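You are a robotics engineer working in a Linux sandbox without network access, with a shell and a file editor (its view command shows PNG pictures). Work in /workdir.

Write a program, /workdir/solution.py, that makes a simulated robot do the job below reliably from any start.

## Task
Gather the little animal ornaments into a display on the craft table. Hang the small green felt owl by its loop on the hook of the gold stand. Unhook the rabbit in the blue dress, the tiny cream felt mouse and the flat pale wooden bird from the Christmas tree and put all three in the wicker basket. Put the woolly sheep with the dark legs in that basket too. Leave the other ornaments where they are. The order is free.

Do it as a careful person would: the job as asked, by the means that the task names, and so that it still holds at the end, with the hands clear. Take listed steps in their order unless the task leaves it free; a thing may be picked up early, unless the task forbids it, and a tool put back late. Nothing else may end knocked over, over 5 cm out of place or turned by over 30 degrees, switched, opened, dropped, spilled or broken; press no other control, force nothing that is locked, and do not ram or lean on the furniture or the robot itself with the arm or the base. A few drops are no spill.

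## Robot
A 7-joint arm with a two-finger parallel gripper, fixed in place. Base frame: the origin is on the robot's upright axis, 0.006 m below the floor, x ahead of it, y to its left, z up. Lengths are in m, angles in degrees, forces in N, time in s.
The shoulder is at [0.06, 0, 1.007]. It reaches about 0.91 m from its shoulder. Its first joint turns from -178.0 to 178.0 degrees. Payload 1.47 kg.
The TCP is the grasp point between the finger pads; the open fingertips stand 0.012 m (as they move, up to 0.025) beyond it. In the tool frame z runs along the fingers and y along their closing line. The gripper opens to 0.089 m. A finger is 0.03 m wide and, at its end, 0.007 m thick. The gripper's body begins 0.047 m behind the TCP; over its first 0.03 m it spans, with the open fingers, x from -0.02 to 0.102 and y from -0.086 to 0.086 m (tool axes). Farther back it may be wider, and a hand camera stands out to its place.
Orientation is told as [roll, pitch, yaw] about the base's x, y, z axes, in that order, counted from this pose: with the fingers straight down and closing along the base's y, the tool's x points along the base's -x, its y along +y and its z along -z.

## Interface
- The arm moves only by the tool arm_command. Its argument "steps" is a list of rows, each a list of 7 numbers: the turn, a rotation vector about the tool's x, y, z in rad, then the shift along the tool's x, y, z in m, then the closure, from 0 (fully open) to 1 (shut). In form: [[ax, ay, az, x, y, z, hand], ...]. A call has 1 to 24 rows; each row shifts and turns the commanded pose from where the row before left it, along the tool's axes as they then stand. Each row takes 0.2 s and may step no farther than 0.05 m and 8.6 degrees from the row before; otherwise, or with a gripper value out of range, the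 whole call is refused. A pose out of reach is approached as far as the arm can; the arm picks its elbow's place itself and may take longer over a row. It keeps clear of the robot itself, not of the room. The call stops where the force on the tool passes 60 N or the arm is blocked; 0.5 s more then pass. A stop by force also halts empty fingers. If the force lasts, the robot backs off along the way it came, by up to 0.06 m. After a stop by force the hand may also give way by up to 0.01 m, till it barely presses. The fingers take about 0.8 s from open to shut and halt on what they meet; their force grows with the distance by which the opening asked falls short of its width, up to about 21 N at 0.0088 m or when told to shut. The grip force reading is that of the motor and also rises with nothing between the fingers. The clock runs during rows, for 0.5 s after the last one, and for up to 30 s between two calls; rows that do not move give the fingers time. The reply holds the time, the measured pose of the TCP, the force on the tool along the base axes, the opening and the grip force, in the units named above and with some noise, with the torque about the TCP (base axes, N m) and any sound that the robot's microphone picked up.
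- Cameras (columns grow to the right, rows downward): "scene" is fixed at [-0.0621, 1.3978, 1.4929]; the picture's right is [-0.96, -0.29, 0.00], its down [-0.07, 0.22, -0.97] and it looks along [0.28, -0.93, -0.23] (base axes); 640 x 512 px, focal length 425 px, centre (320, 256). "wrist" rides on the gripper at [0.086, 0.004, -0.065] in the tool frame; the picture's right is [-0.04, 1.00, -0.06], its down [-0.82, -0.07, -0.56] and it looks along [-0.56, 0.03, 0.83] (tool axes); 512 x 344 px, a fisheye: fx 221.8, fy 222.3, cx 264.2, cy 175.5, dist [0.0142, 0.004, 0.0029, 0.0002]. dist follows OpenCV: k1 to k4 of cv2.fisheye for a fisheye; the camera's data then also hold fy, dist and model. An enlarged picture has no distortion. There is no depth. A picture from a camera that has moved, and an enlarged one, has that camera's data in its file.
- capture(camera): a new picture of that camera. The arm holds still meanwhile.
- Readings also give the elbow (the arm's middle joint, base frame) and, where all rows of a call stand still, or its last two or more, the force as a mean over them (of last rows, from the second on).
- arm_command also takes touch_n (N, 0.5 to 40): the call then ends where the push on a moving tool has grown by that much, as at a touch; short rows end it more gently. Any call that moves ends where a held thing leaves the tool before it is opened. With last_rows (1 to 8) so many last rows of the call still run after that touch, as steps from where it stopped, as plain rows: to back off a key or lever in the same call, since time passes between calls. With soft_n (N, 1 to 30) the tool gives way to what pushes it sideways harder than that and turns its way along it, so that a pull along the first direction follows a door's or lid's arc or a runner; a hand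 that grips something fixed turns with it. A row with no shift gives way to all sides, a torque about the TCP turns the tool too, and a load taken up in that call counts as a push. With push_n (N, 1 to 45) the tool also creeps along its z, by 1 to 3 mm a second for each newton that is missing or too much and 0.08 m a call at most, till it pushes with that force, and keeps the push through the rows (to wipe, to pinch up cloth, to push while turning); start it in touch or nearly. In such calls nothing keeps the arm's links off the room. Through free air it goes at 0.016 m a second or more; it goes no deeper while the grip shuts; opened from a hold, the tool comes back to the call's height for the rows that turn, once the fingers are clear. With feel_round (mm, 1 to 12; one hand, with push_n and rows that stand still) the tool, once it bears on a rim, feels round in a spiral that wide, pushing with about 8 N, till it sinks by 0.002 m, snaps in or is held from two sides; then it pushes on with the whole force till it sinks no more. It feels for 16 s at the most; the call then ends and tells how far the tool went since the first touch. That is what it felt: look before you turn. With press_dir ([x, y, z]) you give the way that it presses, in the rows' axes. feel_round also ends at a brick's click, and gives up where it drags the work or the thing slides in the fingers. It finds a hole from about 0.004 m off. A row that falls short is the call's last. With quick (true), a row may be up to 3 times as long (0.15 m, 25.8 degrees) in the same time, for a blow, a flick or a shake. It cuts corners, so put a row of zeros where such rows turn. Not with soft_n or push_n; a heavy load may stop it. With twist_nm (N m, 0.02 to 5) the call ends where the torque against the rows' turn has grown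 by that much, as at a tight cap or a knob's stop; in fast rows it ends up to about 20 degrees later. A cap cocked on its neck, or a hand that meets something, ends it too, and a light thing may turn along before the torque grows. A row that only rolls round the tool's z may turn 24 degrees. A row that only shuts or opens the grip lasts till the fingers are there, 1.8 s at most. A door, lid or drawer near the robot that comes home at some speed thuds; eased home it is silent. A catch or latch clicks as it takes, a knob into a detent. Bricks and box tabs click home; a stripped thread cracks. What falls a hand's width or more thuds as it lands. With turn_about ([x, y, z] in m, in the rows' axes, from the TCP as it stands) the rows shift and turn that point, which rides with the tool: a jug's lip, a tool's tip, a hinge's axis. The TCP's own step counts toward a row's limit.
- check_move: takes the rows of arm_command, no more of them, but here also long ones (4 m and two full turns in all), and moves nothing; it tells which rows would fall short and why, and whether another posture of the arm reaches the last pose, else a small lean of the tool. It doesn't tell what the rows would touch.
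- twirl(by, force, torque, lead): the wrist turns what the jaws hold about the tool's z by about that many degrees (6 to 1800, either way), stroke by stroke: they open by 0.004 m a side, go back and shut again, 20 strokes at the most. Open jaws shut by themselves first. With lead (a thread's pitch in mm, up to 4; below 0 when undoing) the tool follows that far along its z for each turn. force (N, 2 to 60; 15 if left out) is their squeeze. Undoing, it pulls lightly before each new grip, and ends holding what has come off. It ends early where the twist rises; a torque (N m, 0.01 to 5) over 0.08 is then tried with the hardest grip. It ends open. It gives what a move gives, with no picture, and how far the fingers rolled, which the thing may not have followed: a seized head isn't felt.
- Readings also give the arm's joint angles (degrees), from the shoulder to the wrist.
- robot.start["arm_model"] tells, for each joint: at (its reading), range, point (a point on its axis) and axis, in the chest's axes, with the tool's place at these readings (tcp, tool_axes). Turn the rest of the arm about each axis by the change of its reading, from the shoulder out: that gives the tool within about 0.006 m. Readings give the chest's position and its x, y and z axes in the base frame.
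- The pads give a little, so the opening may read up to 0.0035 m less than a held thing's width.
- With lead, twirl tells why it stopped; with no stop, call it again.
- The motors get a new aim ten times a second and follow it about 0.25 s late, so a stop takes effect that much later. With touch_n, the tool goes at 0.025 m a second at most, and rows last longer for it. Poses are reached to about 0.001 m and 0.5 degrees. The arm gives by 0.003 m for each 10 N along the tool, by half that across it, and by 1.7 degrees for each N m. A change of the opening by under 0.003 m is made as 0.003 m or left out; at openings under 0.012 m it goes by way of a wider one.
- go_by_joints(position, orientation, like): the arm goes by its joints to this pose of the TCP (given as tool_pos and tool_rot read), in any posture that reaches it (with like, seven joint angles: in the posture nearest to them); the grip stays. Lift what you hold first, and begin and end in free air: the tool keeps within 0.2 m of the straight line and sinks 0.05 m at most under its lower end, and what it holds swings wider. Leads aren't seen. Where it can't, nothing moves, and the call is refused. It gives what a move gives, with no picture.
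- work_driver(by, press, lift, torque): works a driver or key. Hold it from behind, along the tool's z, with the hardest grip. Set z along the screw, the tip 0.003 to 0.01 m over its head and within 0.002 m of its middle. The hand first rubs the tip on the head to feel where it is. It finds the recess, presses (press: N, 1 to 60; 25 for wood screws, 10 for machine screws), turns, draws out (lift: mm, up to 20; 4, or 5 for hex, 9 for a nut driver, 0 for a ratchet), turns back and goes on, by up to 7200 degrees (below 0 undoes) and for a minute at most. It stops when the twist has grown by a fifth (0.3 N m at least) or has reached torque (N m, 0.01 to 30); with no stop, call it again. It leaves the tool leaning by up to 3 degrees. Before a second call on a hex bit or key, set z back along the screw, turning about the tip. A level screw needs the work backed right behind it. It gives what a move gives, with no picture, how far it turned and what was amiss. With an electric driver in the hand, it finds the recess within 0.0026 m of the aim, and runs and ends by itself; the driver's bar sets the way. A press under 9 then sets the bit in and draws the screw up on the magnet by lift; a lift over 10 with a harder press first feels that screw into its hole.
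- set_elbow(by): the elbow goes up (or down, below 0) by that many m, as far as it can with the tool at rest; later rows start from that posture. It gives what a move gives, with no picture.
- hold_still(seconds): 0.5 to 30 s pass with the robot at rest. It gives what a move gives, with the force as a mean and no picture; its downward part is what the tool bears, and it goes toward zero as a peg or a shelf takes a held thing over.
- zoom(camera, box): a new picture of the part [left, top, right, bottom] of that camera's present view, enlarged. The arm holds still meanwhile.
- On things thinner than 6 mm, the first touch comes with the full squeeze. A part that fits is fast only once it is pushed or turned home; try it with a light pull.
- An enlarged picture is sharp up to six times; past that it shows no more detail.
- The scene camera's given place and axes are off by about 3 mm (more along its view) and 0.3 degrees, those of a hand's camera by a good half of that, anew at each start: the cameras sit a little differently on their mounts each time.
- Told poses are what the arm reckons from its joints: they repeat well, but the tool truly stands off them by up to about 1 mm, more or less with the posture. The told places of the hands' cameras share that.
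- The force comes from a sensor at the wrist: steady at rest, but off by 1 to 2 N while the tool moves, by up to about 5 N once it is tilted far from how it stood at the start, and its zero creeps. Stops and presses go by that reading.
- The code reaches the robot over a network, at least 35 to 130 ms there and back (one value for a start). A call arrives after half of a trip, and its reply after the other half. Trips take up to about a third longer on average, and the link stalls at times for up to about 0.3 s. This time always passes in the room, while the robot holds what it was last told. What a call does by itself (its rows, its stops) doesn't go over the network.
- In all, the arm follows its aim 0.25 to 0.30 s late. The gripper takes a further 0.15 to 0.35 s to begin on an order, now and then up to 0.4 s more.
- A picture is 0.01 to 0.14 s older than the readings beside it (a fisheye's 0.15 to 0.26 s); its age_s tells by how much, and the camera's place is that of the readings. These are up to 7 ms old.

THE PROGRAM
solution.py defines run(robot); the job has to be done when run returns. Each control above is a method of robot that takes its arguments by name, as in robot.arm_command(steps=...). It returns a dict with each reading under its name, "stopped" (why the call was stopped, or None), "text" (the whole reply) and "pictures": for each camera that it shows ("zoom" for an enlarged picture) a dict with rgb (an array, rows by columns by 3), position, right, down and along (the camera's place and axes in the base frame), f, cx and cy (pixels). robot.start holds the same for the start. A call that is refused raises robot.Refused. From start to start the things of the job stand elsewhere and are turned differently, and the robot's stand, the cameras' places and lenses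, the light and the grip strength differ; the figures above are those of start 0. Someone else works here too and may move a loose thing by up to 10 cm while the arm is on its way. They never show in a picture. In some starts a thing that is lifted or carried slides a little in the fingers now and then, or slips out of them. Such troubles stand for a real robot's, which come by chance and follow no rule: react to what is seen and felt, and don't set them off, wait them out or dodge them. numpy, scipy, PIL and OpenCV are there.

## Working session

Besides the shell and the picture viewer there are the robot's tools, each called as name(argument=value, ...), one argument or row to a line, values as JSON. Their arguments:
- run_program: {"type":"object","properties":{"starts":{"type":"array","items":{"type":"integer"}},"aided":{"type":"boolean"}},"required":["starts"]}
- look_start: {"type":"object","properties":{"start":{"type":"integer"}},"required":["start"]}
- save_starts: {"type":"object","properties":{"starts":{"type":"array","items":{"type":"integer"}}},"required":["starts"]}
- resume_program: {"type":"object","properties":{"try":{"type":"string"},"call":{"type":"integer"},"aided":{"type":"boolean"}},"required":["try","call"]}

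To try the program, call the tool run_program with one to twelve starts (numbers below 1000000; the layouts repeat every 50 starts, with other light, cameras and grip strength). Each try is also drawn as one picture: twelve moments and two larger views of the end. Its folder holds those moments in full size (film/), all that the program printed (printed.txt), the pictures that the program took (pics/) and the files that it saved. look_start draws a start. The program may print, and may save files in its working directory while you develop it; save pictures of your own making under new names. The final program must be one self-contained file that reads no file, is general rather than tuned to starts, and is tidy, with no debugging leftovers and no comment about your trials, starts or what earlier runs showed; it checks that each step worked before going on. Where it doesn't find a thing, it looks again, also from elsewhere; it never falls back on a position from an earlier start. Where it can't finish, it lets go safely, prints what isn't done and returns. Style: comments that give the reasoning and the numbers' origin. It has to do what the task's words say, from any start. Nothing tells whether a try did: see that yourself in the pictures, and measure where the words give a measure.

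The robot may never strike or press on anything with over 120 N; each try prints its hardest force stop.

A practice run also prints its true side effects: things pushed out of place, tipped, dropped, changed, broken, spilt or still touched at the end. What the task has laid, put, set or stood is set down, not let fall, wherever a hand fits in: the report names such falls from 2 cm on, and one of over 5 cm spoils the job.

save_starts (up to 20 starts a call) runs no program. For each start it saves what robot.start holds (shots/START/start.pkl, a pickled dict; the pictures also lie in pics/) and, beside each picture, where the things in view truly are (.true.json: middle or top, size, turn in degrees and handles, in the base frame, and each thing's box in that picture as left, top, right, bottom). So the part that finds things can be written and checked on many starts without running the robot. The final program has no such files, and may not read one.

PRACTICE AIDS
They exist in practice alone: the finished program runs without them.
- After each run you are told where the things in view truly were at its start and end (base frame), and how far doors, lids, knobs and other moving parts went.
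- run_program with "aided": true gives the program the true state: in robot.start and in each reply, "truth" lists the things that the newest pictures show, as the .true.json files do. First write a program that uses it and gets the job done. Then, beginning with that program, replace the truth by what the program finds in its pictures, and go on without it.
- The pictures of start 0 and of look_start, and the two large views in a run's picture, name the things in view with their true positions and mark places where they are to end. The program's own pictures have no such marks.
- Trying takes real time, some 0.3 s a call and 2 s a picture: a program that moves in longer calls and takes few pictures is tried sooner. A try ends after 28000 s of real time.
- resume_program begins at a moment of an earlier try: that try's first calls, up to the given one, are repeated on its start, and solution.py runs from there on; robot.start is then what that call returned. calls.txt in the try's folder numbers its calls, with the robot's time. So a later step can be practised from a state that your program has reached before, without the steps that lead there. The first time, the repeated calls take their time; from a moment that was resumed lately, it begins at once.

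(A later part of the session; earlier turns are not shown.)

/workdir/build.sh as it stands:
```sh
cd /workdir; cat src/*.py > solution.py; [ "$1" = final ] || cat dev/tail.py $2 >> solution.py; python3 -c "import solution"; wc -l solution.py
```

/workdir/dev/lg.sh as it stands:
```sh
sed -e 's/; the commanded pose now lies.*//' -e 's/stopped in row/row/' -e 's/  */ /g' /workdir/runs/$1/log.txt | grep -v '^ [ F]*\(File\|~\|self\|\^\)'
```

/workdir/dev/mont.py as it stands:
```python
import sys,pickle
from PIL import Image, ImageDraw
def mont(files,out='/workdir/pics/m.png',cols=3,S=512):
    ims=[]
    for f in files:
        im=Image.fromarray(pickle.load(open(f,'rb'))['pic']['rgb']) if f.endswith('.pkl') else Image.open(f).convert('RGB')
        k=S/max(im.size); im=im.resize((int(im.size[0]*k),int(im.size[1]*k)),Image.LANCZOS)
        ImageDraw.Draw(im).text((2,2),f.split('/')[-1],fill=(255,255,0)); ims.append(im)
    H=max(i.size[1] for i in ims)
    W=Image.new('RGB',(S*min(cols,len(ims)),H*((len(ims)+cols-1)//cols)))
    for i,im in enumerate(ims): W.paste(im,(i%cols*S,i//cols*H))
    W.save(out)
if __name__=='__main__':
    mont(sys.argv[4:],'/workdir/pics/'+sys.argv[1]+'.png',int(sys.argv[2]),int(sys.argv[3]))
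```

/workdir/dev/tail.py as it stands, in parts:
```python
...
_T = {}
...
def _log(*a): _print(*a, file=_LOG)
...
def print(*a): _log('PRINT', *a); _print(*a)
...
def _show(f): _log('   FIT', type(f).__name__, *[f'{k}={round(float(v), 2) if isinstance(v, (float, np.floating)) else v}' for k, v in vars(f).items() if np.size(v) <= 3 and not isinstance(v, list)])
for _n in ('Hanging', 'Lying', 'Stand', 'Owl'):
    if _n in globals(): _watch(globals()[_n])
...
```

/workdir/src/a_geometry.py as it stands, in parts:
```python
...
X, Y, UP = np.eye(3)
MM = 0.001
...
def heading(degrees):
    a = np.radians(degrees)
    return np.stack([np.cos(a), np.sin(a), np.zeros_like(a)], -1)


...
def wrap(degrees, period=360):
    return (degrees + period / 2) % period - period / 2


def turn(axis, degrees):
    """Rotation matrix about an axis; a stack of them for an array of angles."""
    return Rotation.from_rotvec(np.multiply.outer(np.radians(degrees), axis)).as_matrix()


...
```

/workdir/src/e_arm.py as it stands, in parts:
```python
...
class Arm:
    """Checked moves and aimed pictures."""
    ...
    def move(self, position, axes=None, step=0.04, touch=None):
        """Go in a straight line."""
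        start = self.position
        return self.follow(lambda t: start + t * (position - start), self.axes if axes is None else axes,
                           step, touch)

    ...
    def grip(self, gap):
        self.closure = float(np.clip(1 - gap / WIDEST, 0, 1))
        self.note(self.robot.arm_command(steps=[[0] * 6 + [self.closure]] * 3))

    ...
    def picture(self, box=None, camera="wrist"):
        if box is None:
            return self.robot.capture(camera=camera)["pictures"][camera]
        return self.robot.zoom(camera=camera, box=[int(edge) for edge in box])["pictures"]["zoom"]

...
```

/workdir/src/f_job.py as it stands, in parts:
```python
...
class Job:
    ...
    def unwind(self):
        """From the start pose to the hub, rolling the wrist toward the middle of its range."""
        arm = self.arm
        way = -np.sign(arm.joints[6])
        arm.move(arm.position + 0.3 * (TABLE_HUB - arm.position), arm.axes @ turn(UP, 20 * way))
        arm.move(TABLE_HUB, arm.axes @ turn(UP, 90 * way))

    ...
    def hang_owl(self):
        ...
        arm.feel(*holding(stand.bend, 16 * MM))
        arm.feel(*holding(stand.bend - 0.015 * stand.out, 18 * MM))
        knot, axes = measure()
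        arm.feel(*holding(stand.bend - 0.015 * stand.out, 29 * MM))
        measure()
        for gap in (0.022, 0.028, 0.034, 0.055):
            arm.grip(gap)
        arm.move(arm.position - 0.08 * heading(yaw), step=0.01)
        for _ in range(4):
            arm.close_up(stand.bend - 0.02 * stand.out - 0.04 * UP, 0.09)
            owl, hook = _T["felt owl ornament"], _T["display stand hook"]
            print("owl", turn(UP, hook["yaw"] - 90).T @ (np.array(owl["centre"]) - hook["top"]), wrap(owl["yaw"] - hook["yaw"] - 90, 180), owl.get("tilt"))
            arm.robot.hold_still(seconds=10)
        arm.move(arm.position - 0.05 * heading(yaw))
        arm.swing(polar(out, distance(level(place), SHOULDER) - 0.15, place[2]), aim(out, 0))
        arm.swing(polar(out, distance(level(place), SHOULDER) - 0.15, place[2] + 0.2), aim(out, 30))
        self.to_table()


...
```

```bash
cd /workdir; sh dev/lg.sh 011_start14 | grep -E 'hang_owl|Stand|Held' | cut -c1-150; for s in 14 53; do sh dev/lg.sh 011_start$s | grep -B9 Traceback; done;  sh dev/lg.sh 011_start10 | grep -B5 Traceback; python3 dev/mont.py m 4 450 runs/011_start14/*measure_s*.pkl $(ls runs/011_start14/*unhook*.pkl | tail -2) $(ls runs/011_start53/*unhook*.pkl | tail -2)
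```

```text
 FIT Stand score=0.88 foot=[ 0.793 -0.024 0.752] yaw=73.52 out=[0.284 0.959 0. ] tip=[0.815 0.049 1.058] bend=[0.812 0.039 1.05 ]
59 hang_owl:941 t94 [0.665 0.038 1.215] [ 31 -10 -27 117 -15 13 11] [-0.4 -1.5 1.9] 0.0164
60 hang_owl:942 t96 [0.664 0.04 1.016] [-35 36 45 135 1 -73 -25] [ 0.3 -1.6 2.7] 0.0164
61 hang_owl:943 t98 [0.736 0.103 1.013] [ -6 53 43 100 33 -80 -47] [ 0.3 -1.6 2.7] 0.0164
62 hang_owl:944 t99 [0.811 0.083 1.015] [ -2 60 38 80 32 -67 -51] [ 0.4 -1.4 2.7] 0.0164
65 hang_owl:946 t101 [0.806 0.075 1.018] [ -5 57 41 83 34 -66 -49] [ 0. -1.3 2.6] 0.0164
68 hang_owl:948 t104 [0.798 0.053 1.016] [ -9 54 42 88 36 -65 -52] [ 0.2 -1.6 2.7] 0.0164
69 hang_owl:949 t105 [0.794 0.039 1.011] [-11 54 42 91 34 -65 -50] [ 0.2 -1.7 2.7] 0.0164
70 hang_owl:950 t106 [0.79 0.026 1.009] [-14 52 42 94 33 -65 -48] [ 0.2 -1.7 2.5] 0.0164
73 hang_owl:952 t108 [0.789 0.023 0.998] [-13 54 40 94 30 -66 -49] [ 0.3 -1.7 2.4] 0.0164
76 hang_owl:955 t110 [0.789 0.023 0.998] [-13 54 40 94 30 -66 -49] [ 0.2 -1.5 3.2] 0.024
77 hang_owl:955 t112 [0.789 0.023 0.998] [-13 54 40 94 31 -66 -49] [ 0.3 -1.8 2.4] 0.0288
78 hang_owl:955 t114 [0.789 0.023 0.998] [-13 54 40 94 31 -66 -49] [ 0.4 -1.9 2.6] 0.0335
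79 hang_owl:955 t115 [0.789 0.023 0.998] [-13 54 40 94 31 -66 -49] [ 0.1 -1.8 2.6] 0.0545
80 hang_owl:956 t118 [0.713 0.046 0.998] [-16 47 44 113 33 -77 -44] [ 0.1 -1.8 2.7] 0.0545
82 hang_owl:961 t128 [0.712 0.046 0.998] [-16 47 44 113 33 -77 -44] [ 0.2 -1.7 2.8] 0.0545
84 hang_owl:961 t139 [0.712 0.046 0.998] [-16 47 44 113 33 -77 -44] [ 0.1 -1.9 2.8] 0.0545
86 hang_owl:961 t150 [0.712 0.046 0.998] [-16 47 44 113 33 -77 -44] [ 0.2 -1.6 2.8] 0.0545
88 hang_owl:961 t160 [0.712 0.046 0.997] [-16 47 44 113 33 -77 -44] [ 0.2 -1.7 2.6] 0.0545
89 hang_owl:962 t162 [0.664 0.06 0.998] [-17 43 48 122 35 -84 -41] [ 0.3 -1.7 2.5] 0.0545
90 hang_owl:963 t163 [0.665 0.04 1.015] [-35 37 46 135 1 -73 -26] [ 0.4 -1.8 3. ] 0.0545
91 hang_owl:964 t166 [0.666 0.038 1.213] [ 14 -9 -10 117 -4 12 3] [-0.2 -1.2 2.1] 0.0545
 FIT Hanging kind=rabbit knot=[ 0.258 -0.536 1.629] plate_yaw=58.95 loop_yaw=172.12 body=0.43 loop=0.81
186 unhook:901 t335 [ 0.174 -0.487 1.546] [ 33 -59 -43 73 -38 51 -16] [ 0.5 -1.5 2.5] 0.0748
188 unhook:903 t339 [ 0.252 -0.532 1.546] [ 46 -52 -54 64 -39 46 -16] [ 0.1 -1.4 2.4] 0.0748
PRINT short rabbit [ 0. 0. -0.]
190 unhook:906 t341 [ 0.251 -0.532 1.547] [ 46 -52 -54 64 -39 46 -16] [-0.1 -3. 6.8] 0.0272
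191 unhook:908 t342 [ 0.251 -0.532 1.546] [ 46 -52 -54 64 -39 46 -16] [ 0.2 -2.7 2.7] 0.0232 row 1: TOUCH
192 unhook:909 t344 [ 0.242 -0.53 1.547] [ 45 -53 -53 64 -39 47 -17] [ 0.6 -1.7 3.3] 0.0216 row 4: TOUCH
194 unhook:911 t345 [ 0.243 -0.53 1.547] [ 45 -53 -53 64 -39 47 -17] [ 1. -1.4 4.8] 0.0212 row 2: TOUCH
195 to_table:747 t347 [ 0.187 -0.37 1.514] [ -5 -57 -27 108 -64 39 31] [ 1. -1.3 1.6] 0.0108 row 5: the held thing left the tool; the commanded pose is now the measured one
Traceback (most recent call last):
186 unhook:901 t340 [ 0.181 -0.511 1.553] [ 37 -55 -48 65 -35 52 -19] [-1.3 -4.3 2.2] 0.0747
188 unhook:903 t345 [ 0.26 -0.555 1.552] [ 54 -49 -59 53 -36 49 -21] [-1.3 -4.4 2.3] 0.0747
PRINT short rabbit [ 0.001 0.001 -0. ]
190 unhook:906 t347 [ 0.257 -0.555 1.555] [ 54 -49 -60 52 -36 49 -20] [-3. -8. 8.4] 0.0271
191 unhook:908 t348 [ 0.257 -0.556 1.555] [ 54 -49 -60 52 -36 49 -20] [-2.4 -6. 2.9] 0.0248 row 1: TOUCH
192 unhook:909 t349 [ 0.258 -0.555 1.555] [ 54 -48 -60 51 -36 49 -20] [-1.2 -5.9 3.7] 0.0248 row 2: TOUCH
194 unhook:911 t350 [ 0.258 -0.555 1.555] [ 54 -48 -60 52 -36 49 -21] [-1.1 -4.2 2.1] 0.0248 row 2: TOUCH
195 to_table:747 t351 [ 0.234 -0.508 1.565] [ 37 -51 -50 72 -48 39 -2] [-2.1 -7.7 1. ] 0.0292 stops so far: 1, the hardest at 72 N row 3: the force on the tool passed its limit at 72 N (the readings are from after the stop); the commanded pose is now the measured one
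Traceback (most recent call last):
131 look_at_basket:800 t225 [0.137 0.613 1.039] [ 56 20 21 88 27 64 -20] [-0.5 -0.1 -0.1] 0.0129
 FIT Lying kind=basket likeness=0.65 middle=[0.178 0.683 0.855] yaw=164.97 origin=[0.178 0.683 0.855]
 FIT Lying kind=basket likeness=0.63 middle=[0.176 0.686 0.855] yaw=167.52 origin=[0.176 0.686 0.855]
133 lay_in_basket:852 t228 [0.11 0.695 0.98 ] [86 61 -2 21 2 95 95] [0. 0.2 0.4] 0.0129 out of reach, approached as far as the arm can: row 13 (row 13: the arm is stretched; short by 0.007 m and 5.0 degrees)
Traceback (most recent call last):
```

View /workdir/pics/m.png

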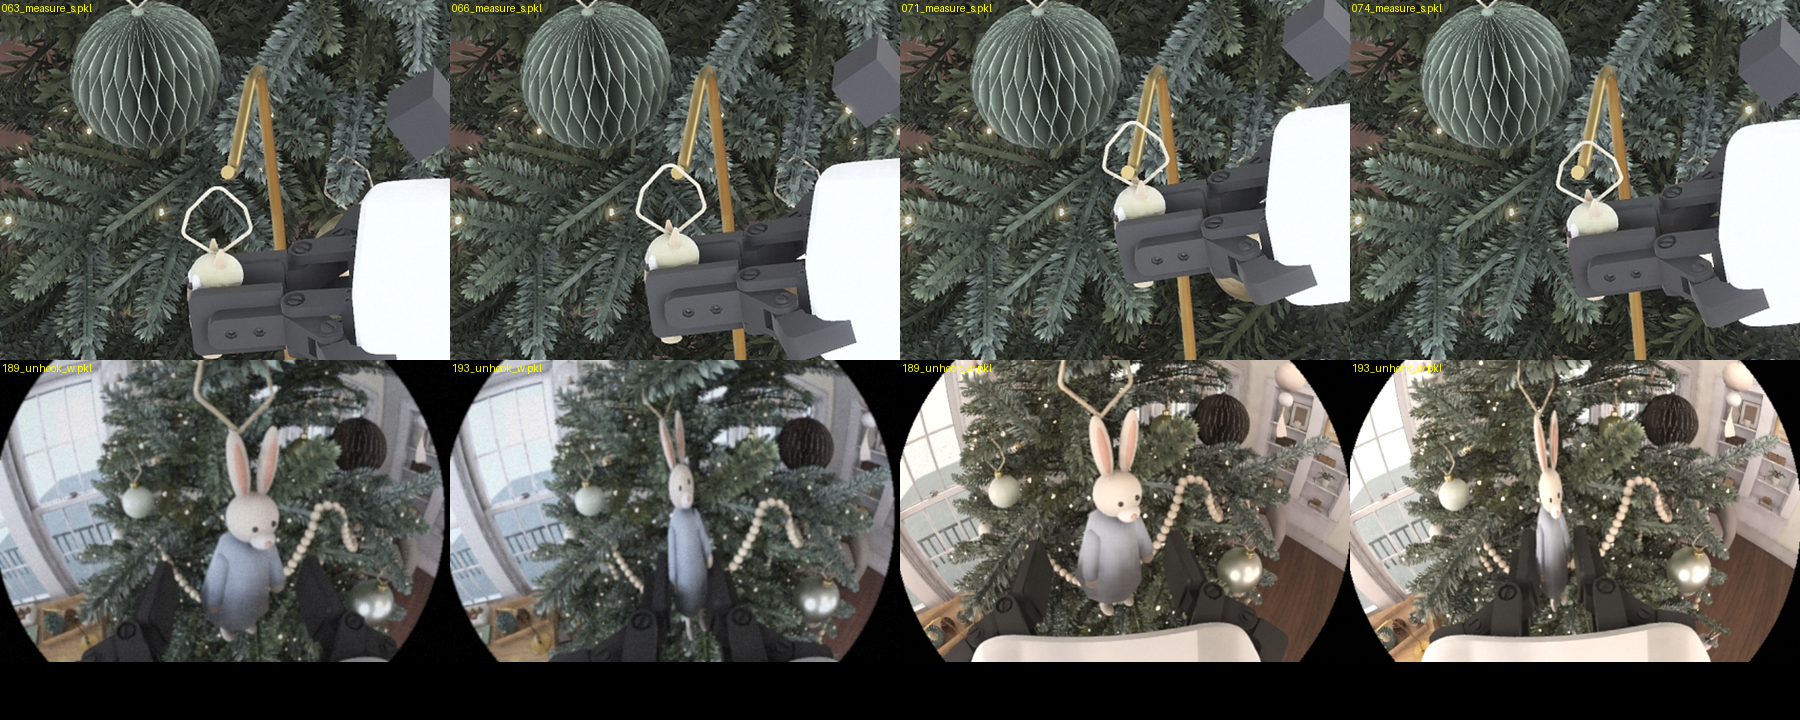

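```bash
cd /workdir; python3 dev/mont.py m 4 450 runs/011_start14/*hang_owl_w.pkl $(for s in 21 53 10; do ls runs/011_start$s/*hang_owl_w.pkl | head -1; done) $(ls runs/011_start14/*measure_w.pkl | tail -1)
```

```text
(no output)
```

View /workdir/pics/m.png

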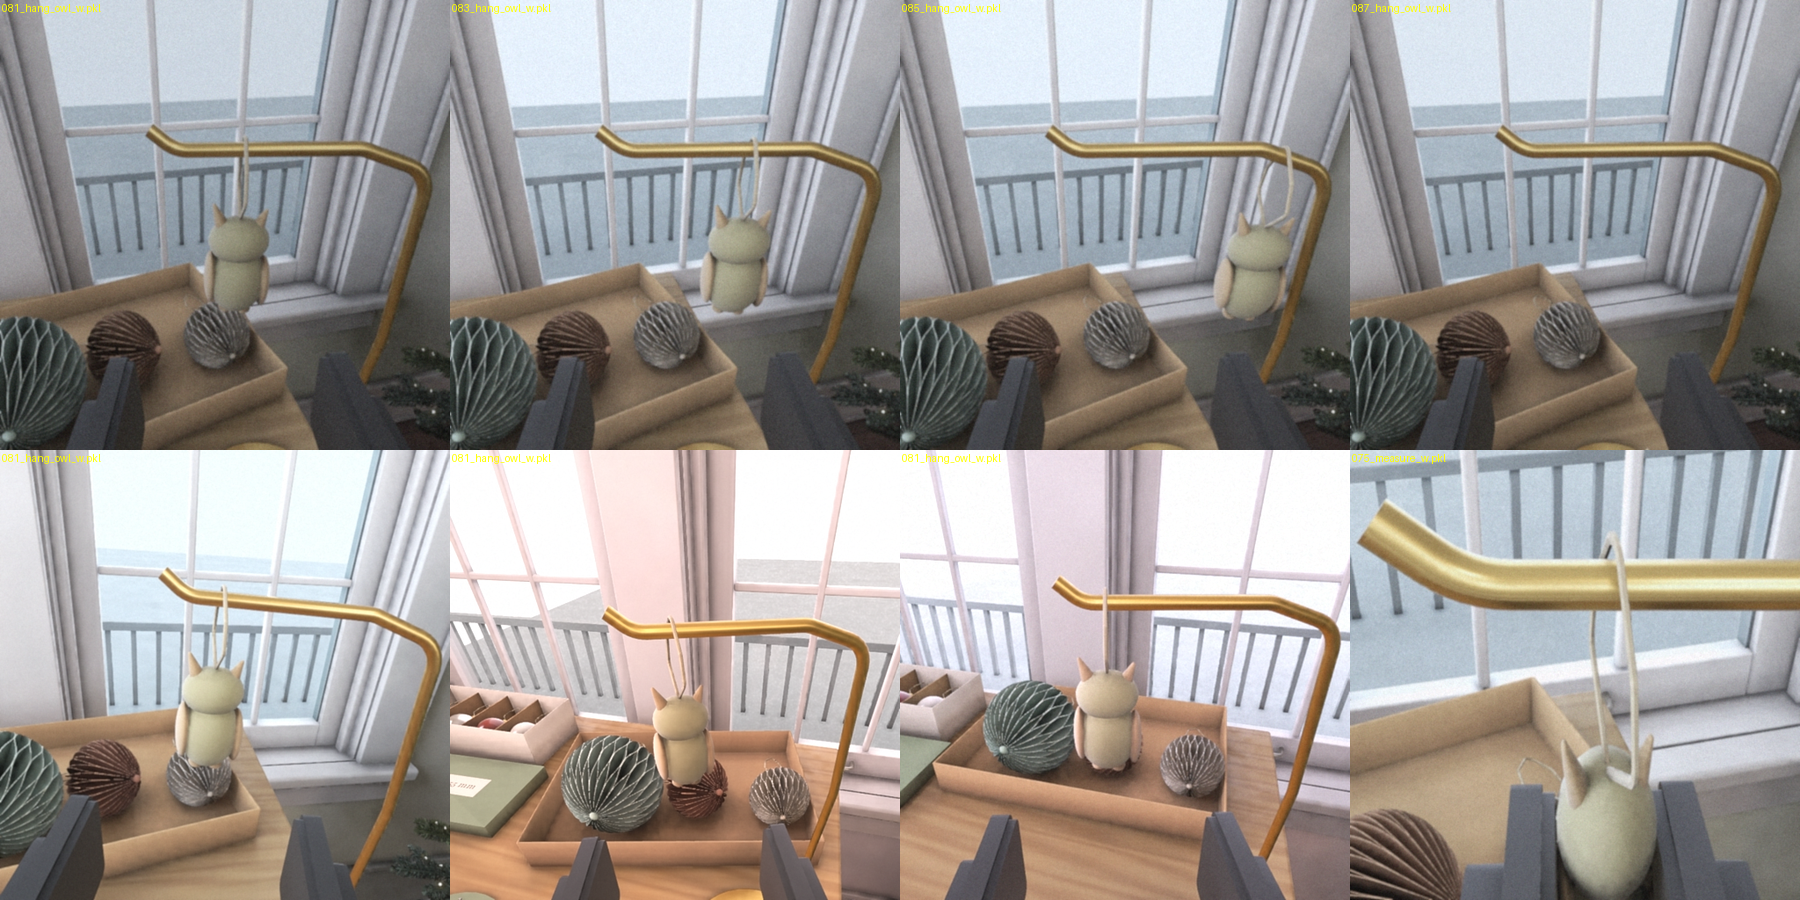

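```bash
cd /workdir; cat > dev/x1.py <<'E'

def _run(robot):
    arm = Arm(robot); arm.closure = 1.0
    p0, R0 = arm.position, arm.axes
    def st():
        arm.picture()
        owl, hook = _T["felt owl ornament"], _T["display stand hook"]
        return round((turn(UP, hook["yaw"] - 90).T @ (np.array(owl["centre"]) - hook["top"]))[0]*1000), round(wrap(owl["yaw"] - hook["yaw"] - 90, 180)), owl.get("tilt")
    for yaw, side, up in ((0,0,0),(0,0,0),(10,0,0),(10,0,0),(-10,0,0),(-10,0,0),(0,2,2),(0,-2,2),(0,0,4),(0,0,4),(10,2,2),(-10,-2,2)):
        arm.move(p0 + side*MM*R0[:,2] + up*MM*UP, turn(UP,yaw)@R0)
        arm.grip(0.06)
        a = st(); robot.hold_still(seconds=4); b = st()
        print(yaw, side, up, a, b)
        arm.move(p0 , R0)
        arm.grip(0.024)
E
sh build.sh dev dev/x1.py
```

```text
1043 solution.py
```

resume_program(
  try="011_start14",
  call=73,
  aided=true,
)

```text
start 14: the program ran to its end; ended at 235 s after 86 calls; force stops 0; side effects: owl is still touched; picture: runs/012_start14/film.png
truly, at the start (base frame, m): felt owl ornament middle [0.571, 0.015, 0.766], turned -2.0 degrees; display stand hook top [0.803, 0.018, 1.055], turned 163.0 degrees; wooden bird ornament middle [0.267, -0.451, 1.384], turned -93.0 degrees; wicker basket middle [0.535, 0.295, 0.799], turned 103.0 degrees; felt rabbit ornament middle [0.261, -0.536, 1.582], turned -93.0 degrees; felt mouse ornament middle [0.304, -0.466, 1.51], turned -92.0 degrees; felt sheep ornament middle [0.449, -0.009, 0.765], turned 0.0 degrees
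truly, at the end (base frame, m): felt owl ornament middle [0.804, 0.019, 1.015], turned 100.0 degrees; display stand hook top [0.803, 0.018, 1.055], turned 163.0 degrees; wooden bird ornament middle [0.267, -0.451, 1.384], turned -93.0 degrees; wicker basket middle [0.534, 0.294, 0.799], turned 103.0 degrees; felt rabbit ornament middle [0.261, -0.536, 1.582], turned -93.0 degrees; felt mouse ornament middle [0.304, -0.466, 1.51], turned -92.0 degrees; felt sheep ornament middle [0.534, 0.271, 0.773], turned 102.0 degrees; ornament display stand middle [0.792, -0.018, 0.908], turned 163.0 degrees; brown paper honeycomb drop middle [0.987, 0.083, 0.787], turned -142.0 degrees; mint paper honeycomb ball middle [0.961, 0.171, 0.813], turned 96.0 degrees; small cream paper honeycomb ball middle [0.995, -0.04, 0.794], turned 92.0 degrees; shallow card tray middle [0.991, 0.099, 0.775], turned -81.0 degrees; bauble middle [0.667, -0.322, 1.036], turned -93.0 degrees; small green paper honeycomb ball middle [0.809, -0.355, 0.895], turned -93.0 degrees; bauble middle [0.703, -0.285, 0.776], turned -93.0 degrees
truly, parts that move: right table drawer slides from 0 (shut) to 320 (open) mm: 0 at the start, 0 to 0 on the way, 0 at the end; green fold-out ornament cover turns from 0 (shut) to 355 (open) degrees: -0 at the start, -0 to -0 on the way, -0 at the end
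0 0 0 (-3, 21, 0) (-14, 21, 0)
0 0 0 (-4, 21, 0) (-14, 21, 1)
10 0 0 (1, 21, 0) (-8, 21, 0)
10 0 0 (-3, 21, 0) (-11, 22, 1)
-10 0 0 (-2, 21, 0) (-13, 21, 0)
-10 0 0 (-3, 21, 0) (-14, 21, 0)
0 2 2 (-1, 21, 0) (-11, 21, 0)
0 -2 2 (-1, 21, 0) (-11, 21, 0)
0 0 4 (0, 21, 0) (-9, 21, 0)
0 0 4 (-1, 21, 0) (-10, 21, 0)
10 2 2 (4, 21, 0) (-6, 21, 0)
-10 -2 2 (-1, 21, 0) (-11, 21, 0)
```

resume_program(
  try="011_start10",
  call=73,
  aided=true,
)

```text
start 10: the program ran to its end; ended at 236 s after 86 calls; force stops 0; side effects: owl is still touched; picture: runs/013_start10/film.png
truly, at the start (base frame, m): felt owl ornament middle [0.41, 0.587, 0.781], turned 50.0 degrees; display stand hook top [0.491, 0.744, 1.069], turned -114.0 degrees; wooden bird ornament middle [0.592, 0.059, 1.398], turned -40.0 degrees; wicker basket middle [0.181, 0.68, 0.816], turned -14.0 degrees; felt rabbit ornament middle [0.656, 0.003, 1.597], turned -40.0 degrees; felt mouse ornament middle [0.626, 0.079, 1.525], turned -40.0 degrees; felt sheep ornament middle [0.352, 0.473, 0.779], turned 52.0 degrees; large lace bow middle [0.511, -0.051, 1.133], turned -40.0 degrees; large ribbon bow middle [0.54, -0.128, 1.246], turned -40.0 degrees; pink paper honeycomb drop middle [0.577, -0.117, 1.071], turned -40.0 degrees; knitted skate ornament middle [0.608, -0.17, 1.332], turned -40.0 degrees; white paper honeycomb drop middle [0.569, -0.229, 1.056], turned -40.0 degrees; large bead garland middle [0.733, -0.123, 1.23]
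truly, at the end (base frame, m): felt owl ornament middle [0.483, 0.748, 1.03], turned -177.0 degrees; display stand hook top [0.491, 0.744, 1.069], turned -114.0 degrees; wooden bird ornament middle [0.592, 0.059, 1.398], turned -40.0 degrees; wicker basket middle [0.181, 0.68, 0.816], turned -14.0 degrees; felt rabbit ornament middle [0.656, 0.003, 1.597], turned -40.0 degrees; felt mouse ornament middle [0.626, 0.079, 1.525], turned -40.0 degrees; felt sheep ornament middle [0.197, 0.672, 0.787], turned 154.0 degrees; ornament display stand middle [0.525, 0.729, 0.922], turned -114.0 degrees; small cream paper honeycomb ball middle [0.688, 0.928, 0.808], turned 134.0 degrees; brown paper honeycomb drop middle [0.601, 1.015, 0.801], turned -101.0 degrees; mint paper honeycomb ball middle [0.523, 1.064, 0.827], turned 138.0 degrees; bauble middle [0.733, 0.455, 1.05], turned -40.0 degrees; shallow card tray middle [0.594, 1.03, 0.789], turned -39.0 degrees; small green fold-out paper ornament middle [0.252, 0.956, 0.767], turned -123.0 degrees; green fold-out ornament cover middle [0.249, 0.98, 0.769], turned to -0.0 degrees (shut 0.0, open 355.0); bauble middle [0.726, 0.505, 0.79], turned -40.0 degrees
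truly, parts that move: right table drawer slides from 0 (shut) to 320 (open) mm: 0 at the start, 0 to 0 on the way, 0 at the end; green fold-out ornament cover turns from 0 (shut) to 355 (open) degrees: -0 at the start, -0 to -0 on the way, -0 at the end
0 0 0 (10, 20, 1) (10, 20, 1)
0 0 0 (11, 20, 1) (11, 20, 1)
10 0 0 (15, 29, 1) (15, 29, 1)
10 0 0 (9, 24, 1) (9, 24, 1)
-10 0 0 (7, 16, 1) (7, 16, 1)
-10 0 0 (6, 9, 1) (6, 9, 1)
0 2 2 (6, 13, 1) (6, 13, 1)
0 -2 2 (7, 14, 1) (7, 14, 1)
0 0 4 (7, 17, 1) (7, 17, 1)
0 0 4 (12, 18, 1) (12, 18, 1)
10 2 2 (15, 27, 1) (15, 27, 1)
-10 -2 2 (4, 26, 1) (4, 26, 1)
```

```bash
cd /workdir; cat > dev/x1.py <<'E'

def _run(robot):
    arm = Arm(robot); arm.closure = 1.0
    p0, R0 = arm.position, arm.axes
    def st():
        arm.picture()
        owl, hook = _T["felt owl ornament"], _T["display stand hook"]
        d=turn(UP, hook["yaw"] - 90).T @ (np.array(owl["centre"]) - hook["top"])*1000
        return round(d[0]), round(d[2]), round(wrap(owl["yaw"] - hook["yaw"] - 90, 180)), owl.get("tilt")
    st(); out = heading(_T["display stand hook"]["yaw"]-90)
    for along, yaw, up in ((10,0,1),(13,0,2),(16,0,4),(19,0,6),(13,20,3),(13,-20,3),(5,25,2),(5,40,4),(5,-25,2),(5,-40,4)):
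        P = p0 + along*MM*out + up*MM*UP
        arm.move(P + 4*MM*UP, R0)
        piv = P + R0@[0,0,.008]
        arm.move(piv + turn(UP,yaw)@(P-piv), turn(UP,yaw)@R0)
        arm.grip(0.06)
        a = st(); robot.hold_still(seconds=3); b = st(); robot.hold_still(seconds=3); c = st()
        print(along, yaw, up, a, b, c)
        arm.move(P, R0)
        arm.grip(0.024)
E
sh build.sh dev dev/x1.py
```

```text
1048 solution.py
```

resume_program(
  try="011_start14",
  call=73,
  aided=true,
)

```text
start 14: the program ran to its end; ended at 261 s after 103 calls; force stops 0; side effects: owl is still touched; picture: runs/014_start14/film.png
truly, at the start (base frame, m): felt owl ornament middle [0.571, 0.015, 0.766], turned -2.0 degrees; display stand hook top [0.803, 0.018, 1.055], turned 163.0 degrees; wooden bird ornament middle [0.267, -0.451, 1.384], turned -93.0 degrees; wicker basket middle [0.535, 0.295, 0.799], turned 103.0 degrees; felt rabbit ornament middle [0.261, -0.536, 1.582], turned -93.0 degrees; felt mouse ornament middle [0.304, -0.466, 1.51], turned -92.0 degrees; felt sheep ornament middle [0.449, -0.009, 0.765], turned 0.0 degrees
truly, at the end (base frame, m): felt owl ornament middle [0.805, 0.023, 1.016], turned 94.0 degrees; display stand hook top [0.803, 0.018, 1.055], turned 163.0 degrees; wooden bird ornament middle [0.267, -0.451, 1.384], turned -93.0 degrees; wicker basket middle [0.534, 0.294, 0.799], turned 103.0 degrees; felt rabbit ornament middle [0.261, -0.536, 1.582], turned -93.0 degrees; felt mouse ornament middle [0.304, -0.466, 1.51], turned -92.0 degrees; felt sheep ornament middle [0.534, 0.271, 0.773], turned 102.0 degrees; ornament display stand middle [0.792, -0.018, 0.908], turned 163.0 degrees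; mint paper honeycomb ball middle [0.961, 0.171, 0.813], turned 96.0 degrees; brown paper honeycomb drop middle [0.987, 0.083, 0.787], turned -142.0 degrees; small cream paper honeycomb ball middle [0.995, -0.04, 0.794], turned 92.0 degrees; shallow card tray middle [0.991, 0.099, 0.775], turned -81.0 degrees; bauble middle [0.667, -0.322, 1.036], turned -93.0 degrees; small green paper honeycomb ball middle [0.809, -0.355, 0.895], turned -93.0 degrees; bauble middle [0.703, -0.285, 0.776], turned -93.0 degrees
truly, parts that move: green fold-out ornament cover turns from 0 (shut) to 355 (open) degrees: -0 at the start, -0 to -0 on the way, -0 at the end
10 0 1 (5, -39, 21, 0) (-3, -40, 21, 0) (-4, -40, 21, 1)
13 0 2 (14, -39, 21, 0) (5, -39, 21, 0) (-1, -40, 21, 1)
16 0 4 (15, -39, 21, 0) (6, -39, 21, 0) (2, -40, 21, 1)
19 0 6 (16, -39, 21, 0) (7, -39, 21, 0) (5, -39, 21, 1)
13 20 3 (15, -39, 21, 0) (6, -39, 21, 0) (1, -40, 21, 1)
13 -20 3 (9, -39, 21, 0) (2, -40, 21, 0) (-4, -40, 23, 1)
5 25 2 (4, -39, 21, 0) (-4, -40, 21, 0) (-7, -40, 20, 1)
5 40 4 (9, -39, 21, 0) (2, -40, 21, 0) (-6, -40, 21, 0)
5 -25 2 (3, -39, 21, 0) (-4, -40, 21, 0) (-13, -40, 21, 0)
5 -40 4 (1, -40, 21, 0) (-7, -40, 21, 0) (-16, -40, 21, 0)
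```

```bash
cd /workdir; cat > dev/x1.py <<'E'

def _run(robot):
    arm = Arm(robot); arm.closure = 1.0
    p0, R0 = arm.position, arm.axes
    def st():
        owl, hook = _T["felt owl ornament"], _T["display stand hook"]
        d=turn(UP, hook["yaw"] - 90).T @ (np.array(owl["centre"]) - hook["top"])*1000
        return '%d/%d/%s'%(round(d[0]), round(wrap(owl["yaw"] - hook["yaw"] - 90, 180)), owl.get("tilt"))
    arm.picture(); out = heading(_T["display stand hook"]["yaw"]-90)
    for k,g in enumerate((0,0,0.024,0.024,0.028,0.028)):
        P = p0 + 13*MM*out + 1*MM*UP
        arm.move(P, R0)
        arm.grip(0.089)
        L=[]
        for i in range(16):
            L.append(st()); robot.hold_still(seconds=0.8)
        print(*L, _T["felt owl ornament"]['size'])
        arm.picture()
        arm.move(p0, R0)
        arm.grip(g)
E
sh build.sh dev dev/x1.py
```

```text
1048 solution.py
```

resume_program(
  try="011_start14",
  call=73,
  aided=true,
)

```text
start 14: the program ran to its end; ended at 281 s after 129 calls; force stops 0; side effects: owl is still touched; picture: runs/015_start14/film.png
truly, at the start (base frame, m): felt owl ornament middle [0.571, 0.015, 0.766], turned -2.0 degrees; display stand hook top [0.803, 0.018, 1.055], turned 163.0 degrees; wooden bird ornament middle [0.267, -0.451, 1.384], turned -93.0 degrees; wicker basket middle [0.535, 0.295, 0.799], turned 103.0 degrees; felt rabbit ornament middle [0.261, -0.536, 1.582], turned -93.0 degrees; felt mouse ornament middle [0.304, -0.466, 1.51], turned -92.0 degrees; felt sheep ornament middle [0.449, -0.009, 0.765], turned 0.0 degrees
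truly, at the end (base frame, m): felt owl ornament middle [0.805, 0.017, 1.017], turned 94.0 degrees; display stand hook top [0.803, 0.018, 1.055], turned 163.0 degrees; wooden bird ornament middle [0.267, -0.451, 1.384], turned -93.0 degrees; wicker basket middle [0.534, 0.294, 0.799], turned 103.0 degrees; felt rabbit ornament middle [0.261, -0.536, 1.582], turned -93.0 degrees; felt mouse ornament middle [0.304, -0.466, 1.51], turned -92.0 degrees; felt sheep ornament middle [0.534, 0.271, 0.773], turned 102.0 degrees; ornament display stand middle [0.792, -0.018, 0.908], turned 163.0 degrees; brown paper honeycomb drop middle [0.987, 0.083, 0.787], turned -142.0 degrees; mint paper honeycomb ball middle [0.961, 0.171, 0.813], turned 96.0 degrees; small cream paper honeycomb ball middle [0.995, -0.04, 0.794], turned 92.0 degrees; shallow card tray middle [0.991, 0.099, 0.775], turned -81.0 degrees; bauble middle [0.667, -0.322, 1.036], turned -93.0 degrees; small green paper honeycomb ball middle [0.809, -0.355, 0.895], turned -93.0 degrees; bauble middle [0.703, -0.285, 0.776], turned -93.0 degrees
truly, parts that move: green fold-out ornament cover turns from 0 (shut) to 355 (open) degrees: -0 at the start, -0 to -0 on the way, -0 at the end
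6/21/0 4/21/0 1/21/0 -2/21/0 -5/21/0 -8/21/0 -11/21/0 -15/21/0 -16/21/1 -16/21/1 -16/21/1 -16/21/1 -16/21/1 -16/21/1 -16/21/1 -16/21/1 [0.032, 0.031, 0.087]
17/21/0 14/21/0 10/21/0 7/21/0 4/21/0 1/21/0 -2/21/0 -5/21/0 -8/21/0 -11/21/0 -15/21/0 -16/21/1 -16/21/1 -16/21/1 -16/21/1 -16/21/1 [0.032, 0.031, 0.087]
9/21/0 6/21/0 3/21/0 1/21/0 -2/21/0 -5/21/0 -8/21/0 -11/21/0 -15/21/0 -17/21/1 -17/21/1 -17/21/1 -17/21/1 -17/21/1 -17/21/1 -17/21/1 [0.032, 0.031, 0.087]
11/21/0 9/21/0 5/21/0 2/21/0 0/21/0 -3/21/0 -6/21/0 -9/21/0 -13/21/0 -16/21/0 -16/21/1 -16/21/1 -16/21/1 -16/21/1 -16/21/1 -16/21/1 [0.032, 0.031, 0.087]
14/21/0 10/21/0 7/21/0 4/21/0 1/21/0 -2/21/0 -5/21/0 -8/21/0 -11/21/0 -14/21/0 -16/21/1 -16/21/1 -16/21/1 -16/21/1 -16/21/1 -16/21/1 [0.032, 0.031, 0.087]
7/21/0 4/21/0 1/21/0 -2/21/0 -5/21/0 -8/21/0 -10/21/0 -14/21/0 -16/21/1 -16/21/1 -16/21/1 -16/21/1 -16/21/1 -16/21/1 -16/21/1 -16/21/1 [0.032, 0.031, 0.087]
```

```bash
cd /workdir; cat > dev/x1.py <<'E'

def _run(robot):
    arm = Arm(robot); arm.closure = 1.0
    p0, R0 = arm.position, arm.axes
    def st():
        owl, hook = _T["felt owl ornament"], _T["display stand hook"]
        d=turn(UP, hook["yaw"] - 90).T @ (np.array(owl["centre"]) - hook["top"])*1000
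        return '%d,%d/%d/%s'%(round(d[0]), round(d[2]), round(wrap(owl["yaw"] - hook["yaw"] - 90, 180)), owl.get("tilt"))
    arm.picture(); out = heading(_T["display stand hook"]["yaw"]-90)
    arm.grip(0.04)
    for k in range(7):
        L=[]
        for i in range(5):
            L.append(st()); robot.hold_still(seconds=0.8 if i<4 else 8)
        print(*L, st())
        arm.move(arm.position-0.01*out, step=0.001 if k%2 else 0.01)
    arm.move(arm.position-0.08*R0[:,2], step=0.01)
    for i in range(8):
        print(st(),); robot.hold_still(seconds=3)
E
sh build.sh dev dev/x1.py
```

```text
1047 solution.py
```

resume_program(
  try="011_start14",
  call=73,
  aided=true,
)

```text
start 14: the program ran to its end; ended at 253 s after 55 calls; force stops 0; side effects: none; picture: runs/016_start14/film.png
truly, at the start (base frame, m): felt owl ornament middle [0.571, 0.015, 0.766], turned -2.0 degrees; display stand hook top [0.803, 0.018, 1.055], turned 163.0 degrees; wooden bird ornament middle [0.267, -0.451, 1.384], turned -93.0 degrees; wicker basket middle [0.535, 0.295, 0.799], turned 103.0 degrees; felt rabbit ornament middle [0.261, -0.536, 1.582], turned -93.0 degrees; felt mouse ornament middle [0.304, -0.466, 1.51], turned -92.0 degrees; felt sheep ornament middle [0.449, -0.009, 0.765], turned 0.0 degrees
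truly, at the end (base frame, m): felt owl ornament middle [0.781, -0.051, 1.002], turned 91.0 degrees; display stand hook top [0.804, 0.017, 1.055], turned 163.0 degrees; wooden bird ornament middle [0.267, -0.451, 1.384], turned -93.0 degrees; wicker basket middle [0.534, 0.294, 0.799], turned 103.0 degrees; felt rabbit ornament middle [0.261, -0.536, 1.582], turned -93.0 degrees; felt mouse ornament middle [0.304, -0.466, 1.51], turned -92.0 degrees; felt sheep ornament middle [0.534, 0.271, 0.773], turned 102.0 degrees; ornament display stand middle [0.793, -0.019, 0.908], turned 163.0 degrees; bauble middle [0.667, -0.322, 1.036], turned -93.0 degrees; small cream paper honeycomb ball middle [0.995, -0.04, 0.794], turned 92.0 degrees; brown paper honeycomb drop middle [0.987, 0.083, 0.787], turned -142.0 degrees; mint paper honeycomb ball middle [0.961, 0.171, 0.813], turned 96.0 degrees; bauble middle [0.703, -0.285, 0.776], turned -93.0 degrees; small green paper honeycomb ball middle [0.809, -0.355, 0.895], turned -93.0 degrees; shallow card tray middle [0.991, 0.099, 0.775], turned -81.0 degrees; small beige paper honeycomb ball middle [0.848, -0.433, 1.095], turned -93.0 degrees
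-2,-40/22/0 -3,-40/21/1 -3,-40/21/1 -3,-40/21/1 -3,-40/21/1 -3,-40/21/1
-5,-40/21/0 -8,-40/21/0 -11,-40/21/0 -14,-40/21/1 -14,-40/21/1 -14,-40/21/1
-19,-40/21/0 -22,-40/21/0 -23,-40/21/1 -23,-40/21/1 -23,-40/21/1 -23,-40/21/1
-25,-40/21/0 -28,-40/21/0 -31,-40/21/0 -33,-40/21/1 -34,-40/21/1 -34,-40/21/1
-39,-40/21/0 -42,-40/21/0 -43,-40/21/1 -43,-40/21/1 -43,-40/21/1 -43,-40/21/1
-45,-40/21/0 -48,-41/21/0 -51,-41/21/0 -54,-42/22/6 -54,-43/23/13 -55,-43/13/14
-56,-45/8/17 -56,-45/7/17 -56,-45/6/17 -56,-45/6/17 -56,-45/6/17 -56,-45/6/17
-72,-53/18/19
-72,-53/18/19
-72,-53/18/19
-72,-53/18/19
-72,-53/18/19
-72,-53/18/19
-72,-53/18/19
-72,-53/18/19
```

```bash
cd /workdir; sed -i "s/'Stand', 'Owl'/'Stand', 'HeldLoop'/" dev/tail.py; cat > dev/x1.py <<'E'

def print(*a): _log('PRINT', *a)
def _run(robot):
    job = Job(robot); job.unwind(); job.hang_owl()
E
sed -i 's/for _ in range(4):/for _ in range(2):/; s/hold_still(seconds=10)/hold_still(seconds=5)/' src/f_job.py; sh build.sh dev dev/x1.py
```

```text
1032 solution.py
```

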